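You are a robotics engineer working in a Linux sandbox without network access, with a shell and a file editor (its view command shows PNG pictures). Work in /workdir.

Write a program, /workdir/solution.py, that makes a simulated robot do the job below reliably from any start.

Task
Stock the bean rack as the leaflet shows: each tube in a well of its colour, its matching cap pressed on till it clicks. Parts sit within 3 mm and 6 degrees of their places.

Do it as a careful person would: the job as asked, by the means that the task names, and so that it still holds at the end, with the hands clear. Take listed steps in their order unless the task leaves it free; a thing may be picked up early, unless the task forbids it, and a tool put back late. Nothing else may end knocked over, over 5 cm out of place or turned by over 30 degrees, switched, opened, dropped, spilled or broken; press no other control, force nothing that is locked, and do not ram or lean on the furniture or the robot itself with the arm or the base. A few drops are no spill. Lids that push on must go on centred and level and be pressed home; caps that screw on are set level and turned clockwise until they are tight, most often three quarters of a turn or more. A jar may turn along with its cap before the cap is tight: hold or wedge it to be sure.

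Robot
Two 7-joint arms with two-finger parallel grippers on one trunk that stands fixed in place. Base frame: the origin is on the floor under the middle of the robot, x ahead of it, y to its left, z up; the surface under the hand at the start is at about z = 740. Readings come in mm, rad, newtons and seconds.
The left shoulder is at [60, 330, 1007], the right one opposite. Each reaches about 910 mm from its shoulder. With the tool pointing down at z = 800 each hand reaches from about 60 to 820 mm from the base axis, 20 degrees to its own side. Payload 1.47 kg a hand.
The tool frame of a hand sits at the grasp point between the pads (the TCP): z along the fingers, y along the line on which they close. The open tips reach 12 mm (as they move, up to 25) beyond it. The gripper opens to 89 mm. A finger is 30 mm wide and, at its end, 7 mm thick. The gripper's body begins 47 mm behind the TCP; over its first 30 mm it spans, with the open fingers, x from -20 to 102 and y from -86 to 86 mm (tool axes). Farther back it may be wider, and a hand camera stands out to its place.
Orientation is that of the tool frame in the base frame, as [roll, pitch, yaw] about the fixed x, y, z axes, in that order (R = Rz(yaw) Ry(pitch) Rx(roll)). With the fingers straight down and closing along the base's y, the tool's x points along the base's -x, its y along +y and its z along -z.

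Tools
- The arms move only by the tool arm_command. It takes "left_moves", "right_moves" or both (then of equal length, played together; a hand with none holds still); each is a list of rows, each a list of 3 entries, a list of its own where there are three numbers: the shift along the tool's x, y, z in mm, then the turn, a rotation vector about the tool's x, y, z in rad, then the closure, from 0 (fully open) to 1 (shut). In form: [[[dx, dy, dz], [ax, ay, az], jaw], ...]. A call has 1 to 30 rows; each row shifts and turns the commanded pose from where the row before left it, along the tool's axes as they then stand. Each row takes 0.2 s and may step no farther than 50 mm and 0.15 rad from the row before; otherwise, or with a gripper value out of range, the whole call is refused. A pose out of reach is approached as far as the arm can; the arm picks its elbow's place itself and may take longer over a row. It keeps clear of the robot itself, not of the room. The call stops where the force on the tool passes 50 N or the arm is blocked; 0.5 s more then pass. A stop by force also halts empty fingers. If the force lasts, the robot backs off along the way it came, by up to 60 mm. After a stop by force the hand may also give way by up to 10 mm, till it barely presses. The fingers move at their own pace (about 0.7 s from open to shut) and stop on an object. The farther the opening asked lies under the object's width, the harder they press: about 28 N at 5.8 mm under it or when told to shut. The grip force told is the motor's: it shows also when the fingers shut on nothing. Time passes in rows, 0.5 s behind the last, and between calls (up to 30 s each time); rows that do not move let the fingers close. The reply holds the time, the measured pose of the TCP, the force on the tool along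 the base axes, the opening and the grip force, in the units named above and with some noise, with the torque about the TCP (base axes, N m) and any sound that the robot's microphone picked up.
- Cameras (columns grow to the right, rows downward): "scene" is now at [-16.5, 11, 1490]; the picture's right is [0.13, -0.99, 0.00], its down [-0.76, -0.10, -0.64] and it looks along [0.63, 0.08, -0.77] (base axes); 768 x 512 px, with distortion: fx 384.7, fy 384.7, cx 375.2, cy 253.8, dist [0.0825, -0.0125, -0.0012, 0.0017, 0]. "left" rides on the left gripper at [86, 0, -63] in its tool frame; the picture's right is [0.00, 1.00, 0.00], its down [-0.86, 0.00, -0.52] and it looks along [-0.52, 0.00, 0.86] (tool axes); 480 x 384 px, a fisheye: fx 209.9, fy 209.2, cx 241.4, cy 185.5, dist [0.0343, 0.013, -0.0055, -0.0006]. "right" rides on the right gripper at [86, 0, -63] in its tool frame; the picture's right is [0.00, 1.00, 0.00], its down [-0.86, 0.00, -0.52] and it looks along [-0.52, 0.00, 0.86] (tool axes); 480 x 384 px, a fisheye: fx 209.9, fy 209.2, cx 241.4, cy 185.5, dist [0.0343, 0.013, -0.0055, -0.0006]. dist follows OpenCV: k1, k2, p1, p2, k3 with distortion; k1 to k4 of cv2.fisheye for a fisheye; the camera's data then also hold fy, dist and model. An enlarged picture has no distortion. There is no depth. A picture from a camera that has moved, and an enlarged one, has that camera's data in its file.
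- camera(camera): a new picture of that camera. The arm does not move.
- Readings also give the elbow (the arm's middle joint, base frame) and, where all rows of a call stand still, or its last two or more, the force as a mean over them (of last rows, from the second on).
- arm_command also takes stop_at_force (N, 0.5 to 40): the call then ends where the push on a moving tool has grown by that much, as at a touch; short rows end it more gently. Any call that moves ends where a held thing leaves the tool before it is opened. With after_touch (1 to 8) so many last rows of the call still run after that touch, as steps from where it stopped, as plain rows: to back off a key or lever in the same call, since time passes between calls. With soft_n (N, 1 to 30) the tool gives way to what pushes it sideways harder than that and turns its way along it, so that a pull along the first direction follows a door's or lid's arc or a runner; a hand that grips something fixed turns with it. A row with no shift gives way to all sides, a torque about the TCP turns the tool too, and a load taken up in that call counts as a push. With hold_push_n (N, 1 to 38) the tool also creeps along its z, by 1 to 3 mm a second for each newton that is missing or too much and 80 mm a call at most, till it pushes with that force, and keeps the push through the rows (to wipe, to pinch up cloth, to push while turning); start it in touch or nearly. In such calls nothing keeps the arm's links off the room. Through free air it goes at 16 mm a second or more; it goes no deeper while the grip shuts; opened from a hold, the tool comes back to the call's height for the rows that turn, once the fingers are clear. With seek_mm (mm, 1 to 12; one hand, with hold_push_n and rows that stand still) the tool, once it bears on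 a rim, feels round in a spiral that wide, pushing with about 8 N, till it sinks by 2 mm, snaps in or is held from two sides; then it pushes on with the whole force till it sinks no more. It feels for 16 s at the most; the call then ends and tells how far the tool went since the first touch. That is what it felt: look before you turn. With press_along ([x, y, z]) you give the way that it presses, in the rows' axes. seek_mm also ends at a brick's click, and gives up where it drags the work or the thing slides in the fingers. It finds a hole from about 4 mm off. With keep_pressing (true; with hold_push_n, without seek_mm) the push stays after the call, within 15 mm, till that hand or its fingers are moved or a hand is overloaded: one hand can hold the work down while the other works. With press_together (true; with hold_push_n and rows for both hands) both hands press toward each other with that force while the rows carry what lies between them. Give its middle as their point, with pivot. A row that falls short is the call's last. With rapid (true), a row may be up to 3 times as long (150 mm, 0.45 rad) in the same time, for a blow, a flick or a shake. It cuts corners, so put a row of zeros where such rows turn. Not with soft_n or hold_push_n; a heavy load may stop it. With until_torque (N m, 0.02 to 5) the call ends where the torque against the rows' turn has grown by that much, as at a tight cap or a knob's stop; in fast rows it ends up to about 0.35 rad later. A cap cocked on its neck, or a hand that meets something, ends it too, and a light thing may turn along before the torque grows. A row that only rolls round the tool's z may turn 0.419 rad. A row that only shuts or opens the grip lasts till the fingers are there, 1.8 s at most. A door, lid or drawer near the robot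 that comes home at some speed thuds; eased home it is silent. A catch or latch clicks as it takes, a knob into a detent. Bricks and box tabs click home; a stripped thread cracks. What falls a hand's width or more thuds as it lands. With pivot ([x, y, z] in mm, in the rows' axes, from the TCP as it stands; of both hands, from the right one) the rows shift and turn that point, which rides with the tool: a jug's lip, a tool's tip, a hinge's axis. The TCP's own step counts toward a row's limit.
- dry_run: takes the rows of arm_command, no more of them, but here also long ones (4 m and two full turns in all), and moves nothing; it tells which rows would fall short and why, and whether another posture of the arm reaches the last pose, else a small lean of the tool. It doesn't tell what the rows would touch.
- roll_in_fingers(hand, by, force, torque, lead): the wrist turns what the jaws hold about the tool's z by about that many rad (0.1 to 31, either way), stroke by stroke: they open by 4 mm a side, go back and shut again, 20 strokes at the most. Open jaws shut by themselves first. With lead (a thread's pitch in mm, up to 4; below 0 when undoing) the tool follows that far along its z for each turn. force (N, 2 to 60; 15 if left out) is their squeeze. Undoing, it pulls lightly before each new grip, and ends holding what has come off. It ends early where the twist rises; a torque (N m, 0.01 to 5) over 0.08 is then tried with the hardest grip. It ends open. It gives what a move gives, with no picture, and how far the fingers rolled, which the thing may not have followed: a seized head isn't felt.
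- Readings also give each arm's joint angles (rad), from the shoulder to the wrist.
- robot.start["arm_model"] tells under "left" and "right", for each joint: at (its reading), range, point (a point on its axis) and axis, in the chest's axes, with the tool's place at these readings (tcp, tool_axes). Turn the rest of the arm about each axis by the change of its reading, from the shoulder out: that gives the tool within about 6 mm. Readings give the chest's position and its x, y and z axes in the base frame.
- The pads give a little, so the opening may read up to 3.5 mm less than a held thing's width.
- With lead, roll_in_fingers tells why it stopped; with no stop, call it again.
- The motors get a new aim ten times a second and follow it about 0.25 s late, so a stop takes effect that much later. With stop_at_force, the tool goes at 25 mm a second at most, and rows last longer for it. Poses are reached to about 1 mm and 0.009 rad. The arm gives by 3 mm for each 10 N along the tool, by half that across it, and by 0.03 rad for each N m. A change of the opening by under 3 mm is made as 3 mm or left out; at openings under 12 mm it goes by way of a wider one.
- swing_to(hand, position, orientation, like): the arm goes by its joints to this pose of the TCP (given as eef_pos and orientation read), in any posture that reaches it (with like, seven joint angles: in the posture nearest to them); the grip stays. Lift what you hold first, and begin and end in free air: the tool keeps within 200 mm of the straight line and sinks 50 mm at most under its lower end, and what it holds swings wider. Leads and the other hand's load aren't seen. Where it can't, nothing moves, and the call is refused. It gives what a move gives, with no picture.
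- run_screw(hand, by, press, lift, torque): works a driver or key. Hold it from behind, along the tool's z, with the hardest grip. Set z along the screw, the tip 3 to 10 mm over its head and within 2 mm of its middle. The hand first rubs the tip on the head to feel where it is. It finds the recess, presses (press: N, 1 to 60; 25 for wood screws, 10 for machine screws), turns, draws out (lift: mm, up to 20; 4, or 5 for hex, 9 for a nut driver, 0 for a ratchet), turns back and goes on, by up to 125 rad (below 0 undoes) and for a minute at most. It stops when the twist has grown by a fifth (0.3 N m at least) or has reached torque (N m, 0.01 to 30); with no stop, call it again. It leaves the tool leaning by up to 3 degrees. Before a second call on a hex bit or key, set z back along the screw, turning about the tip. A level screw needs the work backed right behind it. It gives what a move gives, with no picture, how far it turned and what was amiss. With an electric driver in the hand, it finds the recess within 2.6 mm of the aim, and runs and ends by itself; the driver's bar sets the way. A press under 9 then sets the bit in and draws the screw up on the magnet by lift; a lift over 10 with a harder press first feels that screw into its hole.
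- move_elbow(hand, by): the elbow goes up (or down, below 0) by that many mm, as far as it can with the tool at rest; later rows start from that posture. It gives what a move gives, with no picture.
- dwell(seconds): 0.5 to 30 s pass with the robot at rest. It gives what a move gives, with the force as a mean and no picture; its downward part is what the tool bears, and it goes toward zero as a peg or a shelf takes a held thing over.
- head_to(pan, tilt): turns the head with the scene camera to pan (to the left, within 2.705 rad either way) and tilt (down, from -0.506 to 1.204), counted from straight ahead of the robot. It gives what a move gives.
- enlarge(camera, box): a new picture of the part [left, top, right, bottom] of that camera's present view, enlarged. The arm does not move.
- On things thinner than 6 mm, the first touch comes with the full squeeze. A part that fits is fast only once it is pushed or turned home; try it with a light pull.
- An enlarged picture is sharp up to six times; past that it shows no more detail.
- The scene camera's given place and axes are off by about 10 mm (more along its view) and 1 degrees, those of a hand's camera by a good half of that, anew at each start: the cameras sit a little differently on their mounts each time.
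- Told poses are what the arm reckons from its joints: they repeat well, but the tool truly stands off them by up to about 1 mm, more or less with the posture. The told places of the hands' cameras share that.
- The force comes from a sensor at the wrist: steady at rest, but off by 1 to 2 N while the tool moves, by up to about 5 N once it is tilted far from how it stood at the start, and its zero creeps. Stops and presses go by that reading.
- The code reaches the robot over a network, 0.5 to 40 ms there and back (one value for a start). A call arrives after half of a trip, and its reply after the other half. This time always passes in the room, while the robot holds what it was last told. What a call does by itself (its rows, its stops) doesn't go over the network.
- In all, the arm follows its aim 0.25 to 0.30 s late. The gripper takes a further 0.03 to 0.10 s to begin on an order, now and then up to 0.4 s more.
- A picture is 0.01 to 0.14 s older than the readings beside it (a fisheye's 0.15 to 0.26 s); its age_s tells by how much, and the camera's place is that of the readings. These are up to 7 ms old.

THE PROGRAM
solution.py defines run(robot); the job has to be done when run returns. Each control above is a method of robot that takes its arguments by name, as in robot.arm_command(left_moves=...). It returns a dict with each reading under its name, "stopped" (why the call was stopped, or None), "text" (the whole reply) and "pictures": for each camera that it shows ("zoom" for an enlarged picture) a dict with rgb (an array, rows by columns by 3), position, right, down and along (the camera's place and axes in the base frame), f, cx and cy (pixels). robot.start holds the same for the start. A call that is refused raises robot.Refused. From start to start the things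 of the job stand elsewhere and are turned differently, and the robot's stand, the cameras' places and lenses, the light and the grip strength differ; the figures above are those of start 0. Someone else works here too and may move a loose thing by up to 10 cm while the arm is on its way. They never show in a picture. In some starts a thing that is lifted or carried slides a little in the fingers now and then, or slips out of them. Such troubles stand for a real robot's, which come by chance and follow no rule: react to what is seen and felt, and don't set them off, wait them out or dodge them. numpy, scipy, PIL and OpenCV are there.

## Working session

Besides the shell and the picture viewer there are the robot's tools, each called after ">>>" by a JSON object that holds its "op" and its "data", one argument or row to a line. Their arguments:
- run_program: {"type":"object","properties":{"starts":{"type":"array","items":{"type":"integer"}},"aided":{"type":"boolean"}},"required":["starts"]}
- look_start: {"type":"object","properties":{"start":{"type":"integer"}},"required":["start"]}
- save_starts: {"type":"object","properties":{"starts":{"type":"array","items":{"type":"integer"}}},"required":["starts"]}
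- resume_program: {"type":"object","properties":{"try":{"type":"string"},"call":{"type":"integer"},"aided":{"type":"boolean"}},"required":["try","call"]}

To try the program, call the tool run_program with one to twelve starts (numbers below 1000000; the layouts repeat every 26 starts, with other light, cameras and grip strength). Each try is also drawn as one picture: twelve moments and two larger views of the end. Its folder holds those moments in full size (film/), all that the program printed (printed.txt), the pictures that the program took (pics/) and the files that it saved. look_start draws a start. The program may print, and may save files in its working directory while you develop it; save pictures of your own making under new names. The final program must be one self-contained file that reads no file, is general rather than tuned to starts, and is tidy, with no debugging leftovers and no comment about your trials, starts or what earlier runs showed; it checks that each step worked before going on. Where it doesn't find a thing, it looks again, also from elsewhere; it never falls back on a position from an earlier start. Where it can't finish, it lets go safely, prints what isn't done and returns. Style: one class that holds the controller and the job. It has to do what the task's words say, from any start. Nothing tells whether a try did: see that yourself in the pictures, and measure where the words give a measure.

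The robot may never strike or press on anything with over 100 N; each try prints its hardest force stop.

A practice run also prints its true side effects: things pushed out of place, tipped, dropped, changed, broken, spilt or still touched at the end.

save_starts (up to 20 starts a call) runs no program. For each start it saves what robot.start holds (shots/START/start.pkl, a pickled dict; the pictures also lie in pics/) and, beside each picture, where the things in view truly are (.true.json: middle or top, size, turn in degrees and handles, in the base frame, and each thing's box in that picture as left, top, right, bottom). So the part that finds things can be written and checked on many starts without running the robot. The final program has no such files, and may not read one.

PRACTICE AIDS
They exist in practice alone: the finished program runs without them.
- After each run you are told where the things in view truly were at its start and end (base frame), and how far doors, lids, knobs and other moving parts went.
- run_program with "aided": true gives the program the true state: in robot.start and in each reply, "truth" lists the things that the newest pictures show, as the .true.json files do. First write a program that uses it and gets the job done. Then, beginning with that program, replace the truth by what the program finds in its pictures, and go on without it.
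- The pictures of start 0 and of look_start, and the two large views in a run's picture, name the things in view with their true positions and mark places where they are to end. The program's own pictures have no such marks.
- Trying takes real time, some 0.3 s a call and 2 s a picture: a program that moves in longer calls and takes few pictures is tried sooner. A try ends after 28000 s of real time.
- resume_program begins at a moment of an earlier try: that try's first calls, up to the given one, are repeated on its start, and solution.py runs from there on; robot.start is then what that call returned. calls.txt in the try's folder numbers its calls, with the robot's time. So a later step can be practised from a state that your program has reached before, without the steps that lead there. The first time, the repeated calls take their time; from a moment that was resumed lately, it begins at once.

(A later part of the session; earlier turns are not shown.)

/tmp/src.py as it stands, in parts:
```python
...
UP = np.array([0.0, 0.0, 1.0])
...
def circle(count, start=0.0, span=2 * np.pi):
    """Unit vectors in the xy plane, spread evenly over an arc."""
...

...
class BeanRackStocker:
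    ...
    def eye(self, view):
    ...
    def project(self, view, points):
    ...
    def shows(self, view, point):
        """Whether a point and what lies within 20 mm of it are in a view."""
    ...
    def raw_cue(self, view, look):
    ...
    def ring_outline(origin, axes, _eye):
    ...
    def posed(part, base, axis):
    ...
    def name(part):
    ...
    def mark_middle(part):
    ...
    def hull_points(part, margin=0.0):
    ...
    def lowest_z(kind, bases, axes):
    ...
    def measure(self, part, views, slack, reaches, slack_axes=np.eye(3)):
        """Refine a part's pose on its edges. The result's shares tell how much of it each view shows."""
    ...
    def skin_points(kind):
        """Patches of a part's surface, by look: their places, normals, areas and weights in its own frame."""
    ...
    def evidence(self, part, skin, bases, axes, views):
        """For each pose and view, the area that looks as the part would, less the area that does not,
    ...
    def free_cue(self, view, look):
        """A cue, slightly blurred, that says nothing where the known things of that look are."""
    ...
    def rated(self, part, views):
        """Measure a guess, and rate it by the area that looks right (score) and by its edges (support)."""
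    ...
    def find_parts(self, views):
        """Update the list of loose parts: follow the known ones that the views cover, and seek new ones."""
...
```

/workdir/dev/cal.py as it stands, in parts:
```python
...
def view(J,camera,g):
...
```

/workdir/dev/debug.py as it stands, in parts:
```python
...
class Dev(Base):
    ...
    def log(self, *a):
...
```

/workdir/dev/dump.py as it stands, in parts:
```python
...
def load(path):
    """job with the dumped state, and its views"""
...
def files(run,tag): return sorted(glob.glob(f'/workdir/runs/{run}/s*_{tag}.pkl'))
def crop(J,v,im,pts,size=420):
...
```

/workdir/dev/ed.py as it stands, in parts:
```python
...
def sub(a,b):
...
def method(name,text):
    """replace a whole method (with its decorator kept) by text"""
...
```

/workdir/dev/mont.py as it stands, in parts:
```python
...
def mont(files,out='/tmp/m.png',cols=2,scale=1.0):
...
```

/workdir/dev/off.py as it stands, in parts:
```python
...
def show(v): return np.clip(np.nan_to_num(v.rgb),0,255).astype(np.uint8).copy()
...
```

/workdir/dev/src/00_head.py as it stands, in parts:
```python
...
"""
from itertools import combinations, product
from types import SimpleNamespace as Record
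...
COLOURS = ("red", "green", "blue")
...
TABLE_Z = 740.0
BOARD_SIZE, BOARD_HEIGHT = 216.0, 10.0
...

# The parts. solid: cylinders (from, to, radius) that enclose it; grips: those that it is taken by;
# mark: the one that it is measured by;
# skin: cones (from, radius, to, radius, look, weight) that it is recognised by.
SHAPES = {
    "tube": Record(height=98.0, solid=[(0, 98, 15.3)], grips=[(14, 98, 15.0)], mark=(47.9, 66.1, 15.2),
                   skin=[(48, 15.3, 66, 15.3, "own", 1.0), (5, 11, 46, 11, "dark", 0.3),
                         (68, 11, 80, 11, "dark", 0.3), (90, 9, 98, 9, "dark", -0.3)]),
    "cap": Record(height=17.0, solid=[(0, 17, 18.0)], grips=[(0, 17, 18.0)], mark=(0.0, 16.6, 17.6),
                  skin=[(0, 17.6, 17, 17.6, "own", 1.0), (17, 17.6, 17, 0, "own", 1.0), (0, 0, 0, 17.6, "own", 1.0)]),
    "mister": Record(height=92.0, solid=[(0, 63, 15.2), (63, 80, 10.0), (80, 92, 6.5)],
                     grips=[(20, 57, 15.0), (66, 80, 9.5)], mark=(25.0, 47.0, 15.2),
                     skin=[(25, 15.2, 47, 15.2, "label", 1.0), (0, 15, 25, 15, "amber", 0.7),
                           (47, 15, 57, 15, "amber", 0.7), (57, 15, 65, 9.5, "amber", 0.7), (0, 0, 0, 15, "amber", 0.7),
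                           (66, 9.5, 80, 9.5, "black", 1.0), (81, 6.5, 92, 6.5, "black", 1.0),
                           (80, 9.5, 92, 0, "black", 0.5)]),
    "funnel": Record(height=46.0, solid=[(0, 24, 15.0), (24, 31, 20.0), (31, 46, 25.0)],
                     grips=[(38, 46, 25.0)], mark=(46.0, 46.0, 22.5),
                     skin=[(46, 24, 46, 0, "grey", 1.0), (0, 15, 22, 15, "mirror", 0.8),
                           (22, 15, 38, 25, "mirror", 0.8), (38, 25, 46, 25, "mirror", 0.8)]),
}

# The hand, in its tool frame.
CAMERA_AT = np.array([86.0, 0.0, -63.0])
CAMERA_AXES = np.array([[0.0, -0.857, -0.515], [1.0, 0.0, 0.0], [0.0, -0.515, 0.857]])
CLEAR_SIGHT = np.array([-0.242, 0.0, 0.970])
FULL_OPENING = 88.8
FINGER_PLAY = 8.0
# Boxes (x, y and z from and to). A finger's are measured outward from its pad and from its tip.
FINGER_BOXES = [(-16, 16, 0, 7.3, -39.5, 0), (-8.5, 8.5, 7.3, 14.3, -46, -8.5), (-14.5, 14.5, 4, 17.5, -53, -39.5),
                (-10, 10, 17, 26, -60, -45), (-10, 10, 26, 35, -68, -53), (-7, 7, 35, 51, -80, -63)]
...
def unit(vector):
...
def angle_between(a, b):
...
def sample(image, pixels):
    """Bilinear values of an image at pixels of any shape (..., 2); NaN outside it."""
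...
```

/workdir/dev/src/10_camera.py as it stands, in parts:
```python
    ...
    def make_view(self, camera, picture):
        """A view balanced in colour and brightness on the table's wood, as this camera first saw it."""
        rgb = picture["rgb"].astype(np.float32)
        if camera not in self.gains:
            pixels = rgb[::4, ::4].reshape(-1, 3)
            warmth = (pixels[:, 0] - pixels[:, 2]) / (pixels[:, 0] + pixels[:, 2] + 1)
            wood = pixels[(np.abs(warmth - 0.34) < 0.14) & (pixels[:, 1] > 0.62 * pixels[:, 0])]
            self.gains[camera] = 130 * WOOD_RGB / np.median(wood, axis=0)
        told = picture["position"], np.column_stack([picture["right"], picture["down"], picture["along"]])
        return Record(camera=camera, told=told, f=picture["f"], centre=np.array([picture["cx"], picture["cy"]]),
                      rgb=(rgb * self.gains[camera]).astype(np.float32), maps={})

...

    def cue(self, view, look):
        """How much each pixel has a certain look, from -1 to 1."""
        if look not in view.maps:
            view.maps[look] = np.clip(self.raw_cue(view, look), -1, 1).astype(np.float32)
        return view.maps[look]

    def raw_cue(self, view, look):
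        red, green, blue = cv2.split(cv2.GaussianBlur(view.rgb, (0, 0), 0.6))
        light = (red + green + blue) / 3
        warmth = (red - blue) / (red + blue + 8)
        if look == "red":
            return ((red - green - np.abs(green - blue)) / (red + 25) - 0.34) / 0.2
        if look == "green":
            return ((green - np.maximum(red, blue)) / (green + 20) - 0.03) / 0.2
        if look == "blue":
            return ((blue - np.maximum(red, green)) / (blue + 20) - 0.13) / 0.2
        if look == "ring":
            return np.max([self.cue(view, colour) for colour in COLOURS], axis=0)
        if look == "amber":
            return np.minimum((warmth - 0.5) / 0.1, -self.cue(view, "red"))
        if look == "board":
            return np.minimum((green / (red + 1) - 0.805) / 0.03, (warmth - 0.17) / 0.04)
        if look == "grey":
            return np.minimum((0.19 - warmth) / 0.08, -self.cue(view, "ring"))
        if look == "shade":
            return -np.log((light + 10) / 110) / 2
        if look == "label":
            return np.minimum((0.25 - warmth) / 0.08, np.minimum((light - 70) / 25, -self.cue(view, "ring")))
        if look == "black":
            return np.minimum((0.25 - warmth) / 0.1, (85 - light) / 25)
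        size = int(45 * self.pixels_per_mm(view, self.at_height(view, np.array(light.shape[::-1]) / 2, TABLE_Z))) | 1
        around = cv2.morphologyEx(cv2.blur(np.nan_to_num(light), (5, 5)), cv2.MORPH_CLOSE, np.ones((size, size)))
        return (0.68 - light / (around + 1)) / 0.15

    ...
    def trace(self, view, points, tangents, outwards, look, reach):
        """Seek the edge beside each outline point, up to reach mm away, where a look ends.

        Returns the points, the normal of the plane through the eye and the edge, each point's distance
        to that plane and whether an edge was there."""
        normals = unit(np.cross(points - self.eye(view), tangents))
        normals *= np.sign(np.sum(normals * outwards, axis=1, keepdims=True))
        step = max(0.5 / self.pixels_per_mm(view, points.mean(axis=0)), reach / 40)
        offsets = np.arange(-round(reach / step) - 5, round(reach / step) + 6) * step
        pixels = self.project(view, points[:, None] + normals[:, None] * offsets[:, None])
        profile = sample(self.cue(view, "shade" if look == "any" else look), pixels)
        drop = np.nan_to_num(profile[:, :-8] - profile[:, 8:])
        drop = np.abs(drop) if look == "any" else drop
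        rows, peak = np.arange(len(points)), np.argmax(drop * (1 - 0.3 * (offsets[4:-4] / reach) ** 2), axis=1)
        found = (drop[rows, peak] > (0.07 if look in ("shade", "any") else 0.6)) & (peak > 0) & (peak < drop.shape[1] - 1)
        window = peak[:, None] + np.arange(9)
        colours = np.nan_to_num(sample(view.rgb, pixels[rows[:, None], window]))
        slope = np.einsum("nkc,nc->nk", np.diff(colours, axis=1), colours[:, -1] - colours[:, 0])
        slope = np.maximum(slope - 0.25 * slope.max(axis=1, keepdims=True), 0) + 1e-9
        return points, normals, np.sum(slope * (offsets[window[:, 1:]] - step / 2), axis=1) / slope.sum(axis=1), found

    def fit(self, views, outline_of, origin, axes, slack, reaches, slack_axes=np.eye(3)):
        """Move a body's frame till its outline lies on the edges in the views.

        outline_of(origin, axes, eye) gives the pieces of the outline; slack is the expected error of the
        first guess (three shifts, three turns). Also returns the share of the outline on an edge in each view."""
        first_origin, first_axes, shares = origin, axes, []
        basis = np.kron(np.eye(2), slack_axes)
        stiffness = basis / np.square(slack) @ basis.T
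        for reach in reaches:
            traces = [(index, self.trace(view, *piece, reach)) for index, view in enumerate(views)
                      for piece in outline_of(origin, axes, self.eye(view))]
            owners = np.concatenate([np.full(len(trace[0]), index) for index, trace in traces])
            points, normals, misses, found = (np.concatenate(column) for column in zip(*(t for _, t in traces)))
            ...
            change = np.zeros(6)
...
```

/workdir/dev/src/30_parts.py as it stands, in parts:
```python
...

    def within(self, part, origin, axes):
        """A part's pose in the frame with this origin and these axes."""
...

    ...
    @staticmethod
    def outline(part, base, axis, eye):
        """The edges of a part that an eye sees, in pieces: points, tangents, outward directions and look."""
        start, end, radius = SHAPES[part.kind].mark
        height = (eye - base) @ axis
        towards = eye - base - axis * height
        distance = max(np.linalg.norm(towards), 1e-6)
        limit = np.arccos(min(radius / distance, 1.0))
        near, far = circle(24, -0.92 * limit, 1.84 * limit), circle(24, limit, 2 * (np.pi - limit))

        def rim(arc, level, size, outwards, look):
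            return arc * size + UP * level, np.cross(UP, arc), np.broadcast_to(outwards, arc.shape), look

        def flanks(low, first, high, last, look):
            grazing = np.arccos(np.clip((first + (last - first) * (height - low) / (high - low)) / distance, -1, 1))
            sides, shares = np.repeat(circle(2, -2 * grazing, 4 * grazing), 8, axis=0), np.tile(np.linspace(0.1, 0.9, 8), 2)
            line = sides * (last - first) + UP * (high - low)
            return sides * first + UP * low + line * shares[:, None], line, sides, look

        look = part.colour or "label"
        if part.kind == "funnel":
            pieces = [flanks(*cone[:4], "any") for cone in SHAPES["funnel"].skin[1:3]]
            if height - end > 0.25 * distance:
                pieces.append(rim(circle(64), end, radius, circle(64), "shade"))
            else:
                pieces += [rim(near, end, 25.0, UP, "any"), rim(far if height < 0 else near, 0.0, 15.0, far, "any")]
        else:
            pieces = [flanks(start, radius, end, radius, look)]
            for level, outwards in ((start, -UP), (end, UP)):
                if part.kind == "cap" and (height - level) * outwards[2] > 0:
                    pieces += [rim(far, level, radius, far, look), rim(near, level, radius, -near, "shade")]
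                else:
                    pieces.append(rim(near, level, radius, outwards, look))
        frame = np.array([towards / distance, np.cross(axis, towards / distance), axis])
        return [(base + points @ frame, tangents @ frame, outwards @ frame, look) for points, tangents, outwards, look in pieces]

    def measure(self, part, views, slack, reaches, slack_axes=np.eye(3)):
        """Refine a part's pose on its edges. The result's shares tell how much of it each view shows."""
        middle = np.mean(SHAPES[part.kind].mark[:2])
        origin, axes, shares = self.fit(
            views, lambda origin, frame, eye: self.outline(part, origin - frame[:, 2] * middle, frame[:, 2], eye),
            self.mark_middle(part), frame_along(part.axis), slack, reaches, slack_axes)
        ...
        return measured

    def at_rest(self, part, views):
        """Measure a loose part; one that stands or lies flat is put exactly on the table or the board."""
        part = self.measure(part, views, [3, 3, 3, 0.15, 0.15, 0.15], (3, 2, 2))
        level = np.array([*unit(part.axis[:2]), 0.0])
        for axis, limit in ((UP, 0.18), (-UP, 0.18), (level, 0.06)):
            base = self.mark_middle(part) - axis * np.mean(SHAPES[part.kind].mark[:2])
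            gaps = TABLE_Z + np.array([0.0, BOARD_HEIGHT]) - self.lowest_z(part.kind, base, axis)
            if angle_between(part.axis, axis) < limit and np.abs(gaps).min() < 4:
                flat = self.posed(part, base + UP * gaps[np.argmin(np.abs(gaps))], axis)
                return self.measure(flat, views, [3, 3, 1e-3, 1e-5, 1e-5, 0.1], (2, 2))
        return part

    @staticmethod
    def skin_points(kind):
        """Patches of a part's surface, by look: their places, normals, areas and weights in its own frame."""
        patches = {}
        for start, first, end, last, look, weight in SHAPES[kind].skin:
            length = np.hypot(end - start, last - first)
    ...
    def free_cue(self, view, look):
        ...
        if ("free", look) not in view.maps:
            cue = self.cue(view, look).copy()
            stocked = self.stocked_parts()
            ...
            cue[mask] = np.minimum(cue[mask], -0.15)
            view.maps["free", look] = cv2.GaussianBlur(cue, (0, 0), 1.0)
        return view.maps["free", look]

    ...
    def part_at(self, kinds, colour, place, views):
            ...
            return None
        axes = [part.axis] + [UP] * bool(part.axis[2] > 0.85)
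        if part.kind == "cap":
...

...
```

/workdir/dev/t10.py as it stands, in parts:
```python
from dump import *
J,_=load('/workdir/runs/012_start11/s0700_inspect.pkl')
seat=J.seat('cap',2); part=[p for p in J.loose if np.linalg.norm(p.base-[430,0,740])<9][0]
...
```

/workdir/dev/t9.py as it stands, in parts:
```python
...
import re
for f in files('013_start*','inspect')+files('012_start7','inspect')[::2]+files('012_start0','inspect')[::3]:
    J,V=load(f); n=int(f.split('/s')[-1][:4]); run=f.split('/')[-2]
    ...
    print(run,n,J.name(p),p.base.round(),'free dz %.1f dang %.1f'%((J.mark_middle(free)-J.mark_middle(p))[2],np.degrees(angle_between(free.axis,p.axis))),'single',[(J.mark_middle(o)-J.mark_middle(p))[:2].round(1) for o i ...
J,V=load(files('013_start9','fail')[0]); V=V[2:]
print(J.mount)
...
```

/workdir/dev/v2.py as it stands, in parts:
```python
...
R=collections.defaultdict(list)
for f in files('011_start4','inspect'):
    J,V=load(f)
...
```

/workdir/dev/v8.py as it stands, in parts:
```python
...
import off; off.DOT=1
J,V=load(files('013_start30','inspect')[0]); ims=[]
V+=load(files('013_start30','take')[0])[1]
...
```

```bash
cd /workdir/dev && cp -r src src_v12 && cat > v9.py <<'E'
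from dump import *
ims=[]
def add(f,sl,pose=None):
    J,V=load(f); p=[p for p in J.loose if p.kind=='funnel']; p=p[0] if pose is None else Record(kind='funnel',colour=None,base=np.array(pose,float),axis=UP)
    for v in V[sl]:
        if not J.shows(v,J.mark_middle(p)): continue
        sk=J.skin_points('funnel'); print(f[14:],{k:[x[0,0].round() for x in J.evidence(p,{k:sk[k]},p.base[None],p.axis[None],[v])] for k in sk})
        im=show(v); g=((np.nan_to_num(J.free_cue(v,'grey'))+1)*127).astype(np.uint8)[...,None].repeat(3,2)
        ims.append(np.hstack([crop(J,v,i,J.hull_points(p,8),200) for i in (im,g)]))
add(files('013_start9','fail')[0],slice(2,4),(384,16,740))
add('/workdir/runs/012_start0/s1407_inspect.pkl',slice(0,2))
for r in ['012_start0','012_start7','012_start11','013_start3','013_start30','013_start9','011_start4']: add(files(r,'survey')[0],slice(2,4))
mont(ims,cols=4)
E
python3 v9.py
```

```text
013_start9/s0188_fail.pkl {'grey': [np.float64(-153.0), np.float64(1566.0)], 'mirror': [np.float64(0.0), np.float64(0.0)]}
013_start9/s0188_fail.pkl {'grey': [np.float64(-112.0), np.float64(1541.0)], 'mirror': [np.float64(0.0), np.float64(0.0)]}
012_start0/s1407_inspect.pkl {'grey': [np.float64(42.0), np.float64(1529.0)], 'mirror': [np.float64(0.0), np.float64(0.0)]}
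012_start0/s1407_inspect.pkl {'grey': [np.float64(92.0), np.float64(1515.0)], 'mirror': [np.float64(0.0), np.float64(0.0)]}
012_start0/s0099_survey.pkl {'grey': [np.float64(524.0), np.float64(1380.0)], 'mirror': [np.float64(0.0), np.float64(0.0)]}
012_start0/s0099_survey.pkl {'grey': [np.float64(454.0), np.float64(1404.0)], 'mirror': [np.float64(0.0), np.float64(0.0)]}
012_start7/s0099_survey.pkl {'grey': [np.float64(283.0), np.float64(1503.0)], 'mirror': [np.float64(0.0), np.float64(0.0)]}
012_start7/s0099_survey.pkl {'grey': [np.float64(427.0), np.float64(1454.0)], 'mirror': [np.float64(0.0), np.float64(0.0)]}
012_start11/s0099_survey.pkl {'grey': [np.float64(240.0), np.float64(1441.0)], 'mirror': [np.float64(0.0), np.float64(0.0)]}
012_start11/s0099_survey.pkl {'grey': [np.float64(391.0), np.float64(1324.0)], 'mirror': [np.float64(0.0), np.float64(0.0)]}
013_start3/s0099_survey.pkl {'grey': [np.float64(-1.0), np.float64(1550.0)], 'mirror': [np.float64(0.0), np.float64(0.0)]}
013_start3/s0099_survey.pkl {'grey': [np.float64(466.0), np.float64(1388.0)], 'mirror': [np.float64(0.0), np.float64(0.0)]}
013_start30/s0099_survey.pkl {'grey': [np.float64(473.0), np.float64(1365.0)], 'mirror': [np.float64(0.0), np.float64(0.0)]}
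013_start30/s0099_survey.pkl {'grey': [np.float64(-89.0), np.float64(1569.0)], 'mirror': [np.float64(0.0), np.float64(0.0)]}
013_start9/s0099_survey.pkl {'grey': [np.float64(263.0), np.float64(1522.0)], 'mirror': [np.float64(0.0), np.float64(0.0)]}
013_start9/s0099_survey.pkl {'grey': [np.float64(472.0), np.float64(1353.0)], 'mirror': [np.float64(0.0), np.float64(0.0)]}
011_start4/s0099_survey.pkl {'grey': [np.float64(449.0), np.float64(1358.0)], 'mirror': [np.float64(0.0), np.float64(0.0)]}
011_start4/s0099_survey.pkl {'grey': [np.float64(46.0), np.float64(1554.0)], 'mirror': [np.float64(0.0), np.float64(0.0)]}
```

View /tmp/m.png

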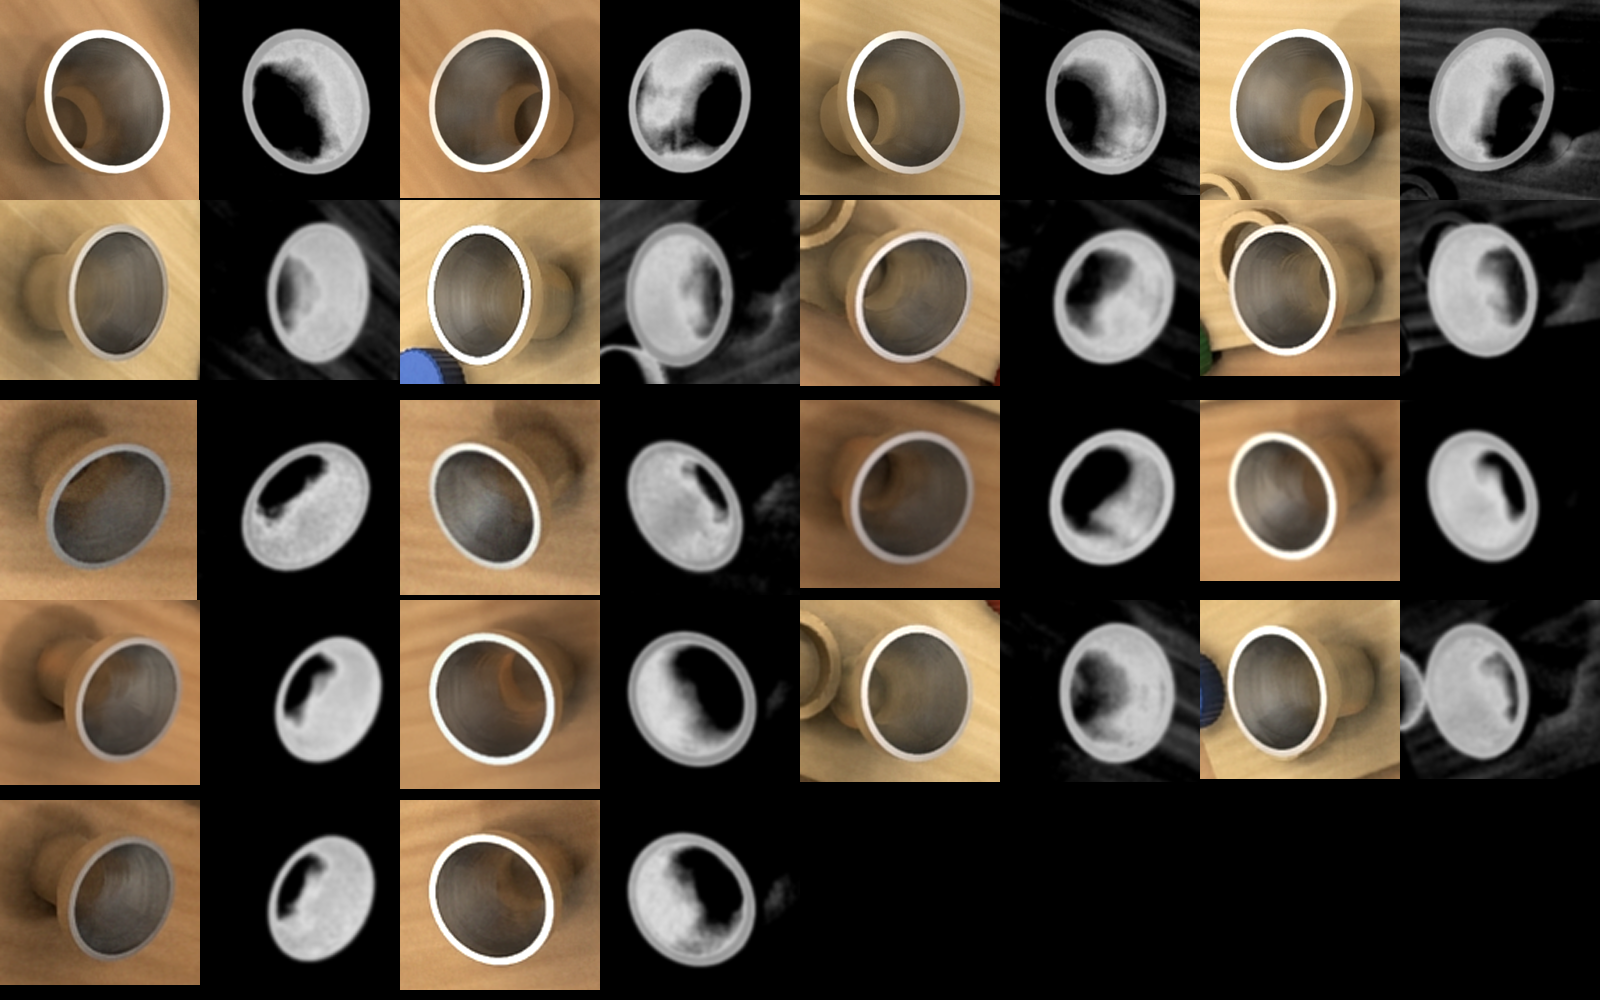

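```bash
cd /workdir/dev && ls ../runs/007_start6 ../runs/008_start6 ../runs/007_start8 | head -30; cat o1.py o2.py; cat > v10.py <<'E'
from dump import *
ims=[]
for f in ['/workdir/runs/012_start0/s1430_fail.pkl','/workdir/runs/012_start11/s0176_fail.pkl']:
    J,V=load(f); v=V[-1]; im=show(v)
    for u in J.project(v,J.ring_outline(J.rack.origin,J.rack.axes,None)[0][0]): cv2.circle(im,tuple(u.clip(-99,3000).round().astype(int)),1,(0,255,255),-1)
    ims.append(cv2.resize(im,None,fx=600/im.shape[0],fy=600/im.shape[0]))
mont(ims,cols=2)
E
python3 v10.py
```

```text
../runs/007_start6:
calls.txt
film.png
out.txt
printed.txt
solution.py

../runs/007_start8:
calls.txt
film.png
log.pkl
out.txt
printed.txt
solution.py

../runs/008_start6:
calls.txt
film.png
log.pkl
out.txt
printed.txt
solution.py
from off import *
import pickle
RUNS={0:'007_start0',3:'007_start3',4:'007_start4',6:'008_start6',7:'007_start7',8:'007_start8',10:'007_start10',12:'007_start12'}
def setup(s,verbose=True):
    J=job(s); L={e['tag']:e for e in pickle.load(open(f'/workdir/runs/{RUNS[s]}/log.pkl','rb'))}
    V={}
    for k in ['scene_right:scene','zone_left_0:left','zone_right_0:right']+list(L):
        if ':' in k and k[:4] not in('grip','fing'): V[k.split(':')[0]]=J.make_view(k.split(':')[1],L[k]['pic'])
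    first=[e for e in pickle.load(open(f'/workdir/runs/{RUNS[s]}/log.pkl','rb')) if e['tag']=='scene'][0]
    V['scene']=J.make_view('scene',undist(first['pic']))
    t=time.time(); J.find_rack(V['scene_rack']); o0=J.rack.origin.copy()
    rms=J.calibrate([V[k] for k in V if 'rack' in k])
    J.find_leaflet(V['scene'])
    tr=[t for t in truth(s) if 'rack' in t['name']][0]
    if verbose:
        print(s,o0,J.rack.origin,'%.1f'%np.degrees(np.arctan2(J.rack.axes[1,0],J.rack.axes[0,0])),tr['centre'],tr['yaw'],''.join(J.rack.colours[w][0] for w in RINGED_WELLS),'rms %.2f'%rms,'%.1fs'%(time.time()-t))
        print('   ',[(c,J.mount[c]*[1,1,1,1e3,1e3,1e3]) for c in J.mount]); print('   leaflet',J.leaflet.corners.round().tolist(),J.leaflet.normal)
    return J,V
if __name__=='__main__':
    for s in RUNS: setup(s)
from o1 import *
KIND={'bean tube':'tube','tube cap':'cap','bean mister':'mister','dosing funnel':'funnel'}
def cmp(p,T):
    c=p.base+p.axis*SHAPES[p.kind].height/2
    cand=[t for t in T if KIND.get(t['name'])==p.kind]
    if not cand: return 99,None,c
    t=min(cand,key=lambda t:np.linalg.norm(c-t['centre']))
    return np.linalg.norm(c-t['centre']),t,c
if __name__=='__main__':
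  for s in map(int,sys.argv[1:]):
    J,V=setup(s,False); T=truth(s); ims=[]
    for h in SIDE:
        views=[V[f'scene_{h}'],V[f'zone_{h}_0'],V[f'zone_{h}_1']]
        t=time.time(); J.find_parts(views); print(s,h,len(J.loose),'%.1fs'%(time.time()-t))
        I=[show(v) for v in views]
        for p in J.loose:
            for v,im in zip(views,I): draw(J,v,im,p)
        ims+=I
    for p in J.loose:
        d,t,c=cmp(p,T); tilt=np.degrees(angle_between(p.axis,UP))
        if d>2.0 or abs(tilt-t['tilt'])>3 or p.support<.6 or p.kind=='funnel':
            print('  %-12s'%J.name(p),c.round(),'tilt %3.0f'%tilt,'score %5.0f'%p.score,'sh',p.shares,('OK %.1f tilt %s'%(d,t['tilt'])) if d<12 else '')
    for t in T:
        if t['name'] in KIND and not any(cmp(p,[t])[0]<12 for p in J.loose): print('  MISSED',t['name'],t['centre'],t['tilt'])
    mont(ims,cols=3,out=f'/tmp/m{s}.png')
```

View /tmp/m.png

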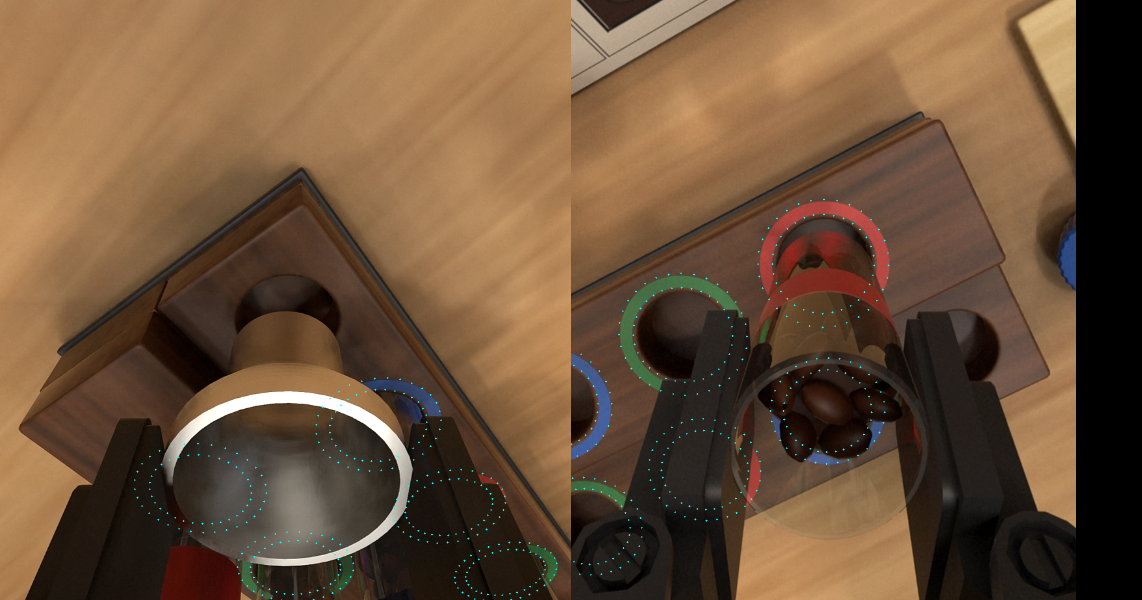

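```bash
cd /workdir/dev && python3 - <<'E'
from ed import *
# ---- shapes
s=open('src/00_head.py').read()
a=s.index('# The parts. solid'); b=s.index('# The hand, in its tool frame')
s=s[:a]+'''# The parts. solid: cylinders (from, to, radius) that enclose it; grips: those that it is taken by;
# mark: the one that it is measured by; skin: cones (from, radius, to, radius, look, weight) that it is
# recognised by. A part without a colour also has a profile and rims (height, radius), and a wall's thickness.
SHAPES = {
    "tube": Record(
        height=98.0, solid=[(0, 98, 15.3)], grips=[(14, 98, 15.0)], mark=(47.9, 66.1, 15.2),
        skin=[(48, 15.3, 66, 15.3, "own", 1.0), (5, 11, 46, 11, "dark", 0.3),
              (68, 11, 80, 11, "dark", 0.3), (90, 9, 98, 9, "dark", -0.3)]),
    "cap": Record(
        height=17.0, solid=[(0, 17, 18.0)], grips=[(0, 17, 18.0)], mark=(0.0, 16.6, 17.6),
        skin=[(0, 17.6, 17, 17.6, "own", 1.0), (17, 17.6, 17, 0, "own", 1.0), (0, 0, 0, 17.6, "own", 1.0)]),
    "mister": Record(
        height=92.0, solid=[(0, 63, 15.2), (63, 80, 10.0), (80, 92, 6.5)],
        grips=[(20, 57, 15.0), (66, 80, 9.5)], mark=(25.0, 47.0, 15.2),
        skin=[(25, 15.2, 47, 15.2, "label", 1.0), (0, 15, 25, 15, "amber", 0.7), (47, 15, 57, 15, "amber", 0.7),
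              (57, 15, 65, 9.5, "amber", 0.7), (0, 0, 0, 15, "amber", 0.7), (66, 9.5, 80, 9.5, "black", 1.0),
              (81, 6.5, 92, 6.5, "black", 1.0), (80, 9.5, 92, 0, "black", 0.5)],
        profile=[(0, 15.0), (57, 15.0), (65, 9.5), (80, 9.5), (81, 6.5), (92, 6.5)], wall=16.0,
        rims=[(0.4, 14.8), (25, 15.2), (47, 15.2), (91.8, 6.3)]),
    "funnel": Record(
        height=46.0, solid=[(0, 24, 15.0), (24, 31, 20.0), (31, 46, 25.0)],
        grips=[(38, 46, 25.0), (1, 20, 15.0)], mark=(46.0, 46.0, 25.0),
        skin=[(46, 25, 46, 21, "grey", 2.0), (46, 21, 46, 0, "grey", 0.3), (0, 15, 22, 15, "mirror", 0.8),
              (22, 15, 38, 25, "mirror", 0.8), (38, 25, 46, 25, "mirror", 0.8)],
        profile=[(0, 15.0), (22, 15.0), (38, 25.0), (46, 25.0)], wall=2.5,
        rims=[(46, 25.0), (46, 22.5), (0, 15.0), (0, 12.5)]),
}

'''+s[b:]
open('src/00_head.py','w').write(s)

# ---- views and cues
sub('''rgb=(rgb * self.gains[camera]).astype(np.float32), maps={})''','''rgb=cv2.GaussianBlur(rgb * self.gains[camera].astype(np.float32), (0, 0), 0.6), maps={})''')
method('cue','''
    def cue(self, view, look):
        """How much each pixel has a certain look, from -1 to 1."""
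        if look not in view.maps:
            self.remember(view, look, np.clip(self.raw_cue(view, look), -1, 1))
        return view.maps[look]

    @staticmethod
    def remember(view, key, image):
        """Keep an image that was derived from a view, along with the last few before it."""
        view.maps = dict([*view.maps.items(), (key, image)][-4:])
''')
sub('''        red, green, blue = cv2.split(cv2.GaussianBlur(view.rgb, (0, 0), 0.6))
        light = (red + green + blue) / 3
        warmth = (red - blue) / (red + blue + 8)
        if look == "red":''','''        red, green, blue = np.moveaxis(view.rgb, 2, 0)
        if look == "any":
            return np.log(view.rgb / 130 + 0.2) / 2
        if look == "red":''')
sub('''            return np.max([self.cue(view, colour) for colour in COLOURS], axis=0)
''','''            return reduce(np.maximum, (self.raw_cue(view, colour) for colour in COLOURS))
        light = (red + green + blue) / 3
        warmth = (red - blue) / (red + blue + 8)
''')
sub('from itertools import','from functools import reduce\nfrom itertools import')
sub('''-self.cue(view, "red"))''','''-self.raw_cue(view, "red"))''')
sub('''0.08, -self.cue(view, "ring"))
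        if look == "shade"''','''0.08, -self.raw_cue(view, "ring"))
        if look == "shade"''')
sub('''(light - 70) / 25, -self.cue(view, "ring")))''','''(light - 70) / 25, -self.raw_cue(view, "ring")))''')
sub('''        profile = sample(self.cue(view, "shade" if look == "any" else look), pixels)''','''        profile = sample(self.cue(view, look), pixels)''')
sub('''drop = np.abs(drop) if look == "any" else drop''','''drop = np.abs(drop).max(axis=2) if look == "any" else drop''')
sub('''            cue = self.cue(view, look).copy()''','''            cue = np.clip(self.raw_cue(view, look), -1, 1)''')
sub('''            view.maps["free", look] = cv2.GaussianBlur(cue, (0, 0), 1.0)''','''            self.remember(view, ("free", look), cv2.GaussianBlur(cue, (0, 0), 1.0))''')
sub('''for piece in outline_of(origin, axes, self.eye(view))]''','''for piece in outline_of(origin, axes, self.eye(view)) if len(piece[0])]''')

method('outline','''
    def outline(part, base, axis, eye):
        """The edges of a part that an eye sees, in pieces: points, tangents, outward directions and look."""
        shape, height = SHAPES[part.kind], (eye - base) @ axis
        towards = eye - base - axis * height
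        distance = max(np.linalg.norm(towards), 1e-6)

        def rim(arc, level, size, outwards):
            return arc * size + UP * level, np.cross(UP, arc), np.broadcast_to(outwards, arc.shape)

        def flanks(low, first, high, last):
            cosine = (first + (last - first) * (height - low) / (high - low)) / distance
            grazing, count = np.arccos(np.clip(cosine, -1, 1)), int((high - low) / 2.2) * (abs(cosine) < 1)
            sides = np.repeat(circle(2, -2 * grazing, 4 * grazing), count, axis=0)
            shares, line = np.tile(np.linspace(0.1, 0.9, count), 2), sides * (last - first) + UP * (high - low)
            return sides * first + UP * low + line * shares[:, None], line, sides

        if part.colour:
            start, end, radius = shape.mark
            limit = np.arccos(min(radius / distance, 1.0))
            near, far = circle(24, -0.92 * limit, 1.84 * limit), circle(24, limit, 2 * (np.pi - limit))
            pieces = [(*flanks(start, radius, end, radius), part.colour)]
            for level, outwards in ((start, -UP), (end, UP)):
                if part.kind == "cap" and (height - level) * outwards[2] > 0:
                    pieces += [(*rim(far, level, radius, far), part.colour), (*rim(near, level, radius, -near), "shade")]
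                else:
                    pieces.append((*rim(near, level, radius, outwards), part.colour))
        else:
            edges = [flanks(*low, *high) for low, high in zip(shape.profile, shape.profile[1:])]
            edges += [rim(circle(int(2.5 * size)), level, size, UP) for level, size in shape.rims]
            points, tangents, outwards = (np.vstack(column) for column in zip(*edges))
            rays = points[:, None] + unit([distance, 0, height] - points)[:, None] * np.arange(1, 100, 0.9)[:, None]
            outside = np.interp(rays[..., 2], *np.transpose(shape.profile), left=0, right=0)
            depths = outside - np.linalg.norm(rays[..., :2], axis=-1)
            seen = ~np.any((depths > 0.3) & (depths < shape.wall - 0.3), axis=1)
            pieces = [(points[seen], tangents[seen], outwards[seen], "any")]
        frame = np.array([towards / distance, np.cross(axis, towards / distance), axis])
        return [(base + points @ frame, tangents @ frame, outwards @ frame, look)
                for points, tangents, outwards, look in pieces]
''')
method('at_rest','''
    def at_rest(self, part, views):
        """Measure a loose part. It rests on the table or a board, and stands or lies flat unless it shows a lean."""
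        part = free = self.measure(part, views, [3, 3, 3, 0.15, 0.15, 0.15], (3, 2, 2))
        for axis, limit in ((UP, 0.3), (-UP, 0.3), (np.append(unit(free.axis[:2]), 0), 0.12)):
            if (lean := angle_between(free.axis, axis)) < limit:
                flat = self.measure(self.turned(free, axis), views, [3, 3, 3, 1e-5, 1e-5, 0.1], (3, 2, 2))
                if lean < 0.4 * limit or flat.shares.mean() > free.shares.mean() - 0.04:
                    part = flat
        gaps = TABLE_Z + np.array([0.0, BOARD_HEIGHT]) - self.lowest_z(part.kind, part.base, part.axis)
        hull = self.hull_points(part)
        foot = tuple(hull[hull[:, 2] < hull[:, 2].min() + 2, :2].mean(axis=0))
        inside = max([cv2.pointPolygonTest(board.astype(np.float32), foot, True) for board in self.boards], default=-99)
        gap = gaps[np.argmin(np.abs(gaps) + [3 * (inside > 8), 3 * (inside < -8)])]
        part.base[2] += gap * (abs(gap) < 6.5)
        return part
''')
sub('''    def within(self, part, origin, axes):''','''    def turned(self, part, axis):
        """A part with another axis through the middle of its mark."""
        return self.posed(part, self.mark_middle(part) - axis * np.mean(SHAPES[part.kind].mark[:2]), axis)

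    def within(self, part, origin, axes):''')
sub('''        middle = np.mean(SHAPES[part.kind].mark[:2])
        guesses = [self.posed(part, self.mark_middle(part) - axis * middle, axis) for axis in axes]
        part = max((self.rated(guess, views) for guess in guesses), key=lambda guess: guess.shares.sum())''','''        part = max((self.rated(self.turned(part, axis), views) for axis in axes), key=lambda guess: guess.shares.sum())''')
sub('''part.axis[2] > 0.85)''','''part.axis[2] > 0.75)''')
E
cat > t11.py <<'E'
# re-detect from scratch in stored views and compare with the logged result
from dump import *
import re
def old(path):
    J,V=load(path)
    for v in V: v.rgb=cv2.GaussianBlur(v.rgb,(0,0),0.6)
    return J,V
if __name__=='__main__':
  kinds=sys.argv[1].split(',')
  jobs=[(f,slice(-2,None)) for f in files('01[123]_start*','inspect')]+[(files(r,'survey')[0],slice(2,4)) for r in ['012_start0','012_start7','012_start11','013_start3','013_start30','013_start9','011_start4']]+[(files('013_start9','fail')[0],slice(2,4))]
  for f,sl in jobs:
    st=pickle.load(open(f,'rb'))[0]; n=int(f.split('/s')[-1][:4])
    if 'inspect' in f:
        l=[l for l in open(os.path.dirname(f)+'/out.txt') if l.startswith('%4d '%n) and ' inspect ' in l][0]
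        if not any(k in l for k in kinds): continue
    J,V=old(f); V=V[sl]; was=[p for p in J.loose if all(J.shows(v,J.mark_middle(p)) for v in V)]; J.loose=[]
    t=time.time(); J.find_parts(V); t=time.time()-t
    for p in J.loose:
        w=[q for q in was if J.name(q)==J.name(p) and np.linalg.norm(J.mark_middle(q)-J.mark_middle(p))<15]
        d=np.linalg.norm(w[0].base-p.base) if w else 99
        if p.kind in kinds and p.kind in('mister','funnel') or d>2.5: print(f[14:-4],J.name(p),p.base.round(1),'t%.0f'%np.degrees(angle_between(p.axis,UP)),p.shares,round(p.score),'d %.1f'%d,'%.1fs'%t)
    for q in was:
        if not any(J.name(q)==J.name(p) and np.linalg.norm(J.mark_middle(q)-J.mark_middle(p))<15 for p in J.loose): print(f[14:-4],'LOST',J.name(q),q.base.round())
E
python3 t11.py mister,funnel
```

```text
011_start4/s1423_inspect mister [494.8 219.3 755.2] t90 [0.94 0.95] 1997 d 0.6 1.9s
011_start4/s1451_inspect red cap [279.1 -58.1 740. ] t0 [0.98 0.94] 1778 d 99.0 0.8s
011_start4/s1451_inspect mister [350.7  30.8 740. ] t0 [0.89 0.83] 1163 d 0.2 0.8s
011_start4/s1493_inspect funnel [ 451.9 -343.6  740. ] t0 [0.8  0.85] 768 d 0.0 1.5s
012_start0/s1196_inspect mister [476.8 345.8 755.2] t90 [0.97 0.97] 2446 d 0.4 0.6s
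012_start0/s1328_inspect mister [496.7 -88.4 755.2] t90 [0.91 0.94] 2234 d 0.3 0.4s
012_start0/s1358_inspect mister [321.2  21.7 740. ] t0 [0.85 0.85] 959 d 0.2 0.5s
012_start0/s1407_inspect funnel [ 585.8 -263.2  750. ] t0 [0.74 0.76] 220 d 1.4 1.0s
012_start0/s1493_inspect LOST funnel [419. -91. 740.]
012_start0/s1569_inspect LOST funnel [419. -89. 740.]
012_start0/s1648_inspect LOST funnel [419. -91. 740.]
012_start0/s1729_inspect LOST funnel [418. -91. 740.]
012_start11/s2125_inspect mister [543.2 377.7 755.2] t90 [0.94 0.98] 2256 d 0.2 0.3s
012_start11/s2152_inspect mister [446.8 -95.3 755.2] t90 [0.9  0.93] 1943 d 0.6 0.2s
012_start11/s2181_inspect LOST mister [400. -89. 740.]
012_start11/s2311_inspect funnel [ 494.  -232.4  740. ] t0 [0.88 0.8 ] 549 d 0.0 0.3s
012_start7/s1178_inspect mister [535.5 410.6 750. ] t0 [0.92 0.74] 651 d 0.4 2.7s
012_start7/s1220_inspect funnel [ 524.1 -155.6  750. ] t0 [0.84 0.86] 785 d 0.1 2.0s
013_start9/s0129_inspect funnel [389.6  10.8 740. ] t0 [0.95 0.86] 707 d 0.1 0.3s
013_start9/s0159_inspect funnel [389.9  10.5 740. ] t0 [0.99 0.87] 673 d 0.0 0.3s
012_start0/s0099_survey red cap [ 539.4 -331.1  750. ] t0 [0.99 0.79] 1449 d 4.4 2.6s
012_start0/s0099_survey green cap [ 610.6 -371.6  748.7] t29 [0.55 0.93] 1528 d 3.7 2.6s
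012_start0/s0099_survey LOST funnel [ 586. -263.  750.]
012_start7/s0099_survey LOST funnel [ 524. -155.  750.]
012_start11/s0099_survey funnel [ 493.6 -230.8  740. ] t0 [0.49 0.64] 669 d 0.1 1.8s
013_start3/s0099_survey funnel [ 559.4 -247.2  740. ] t0 [0.9  0.69] 884 d 0.1 2.2s
013_start30/s0099_survey green cap [ 588.8 -443.9  750. ] t0 [0.97 0.8 ] 1551 d 4.2 3.6s
013_start30/s0099_survey red cap [ 520.2 -475.4  748.2] t27 [0.92 0.84] 1410 d 4.3 3.6s
013_start30/s0099_survey red cap [ 681.3 -373.2  750. ] t0 [0.98 0.92] 1269 d 4.1 3.6s
013_start30/s0099_survey LOST funnel [ 452. -344.  740.]
013_start9/s0099_survey funnel [ 591.1 -294.8  750. ] t0 [0.64 0.65] 891 d 0.1 3.1s
011_start4/s0099_survey LOST funnel [ 451. -344.  740.]
013_start9/s0188_fail funnel [383.7  16.1 740. ] t0 [0.99 0.88] 669 d 99.0 0.3s
```

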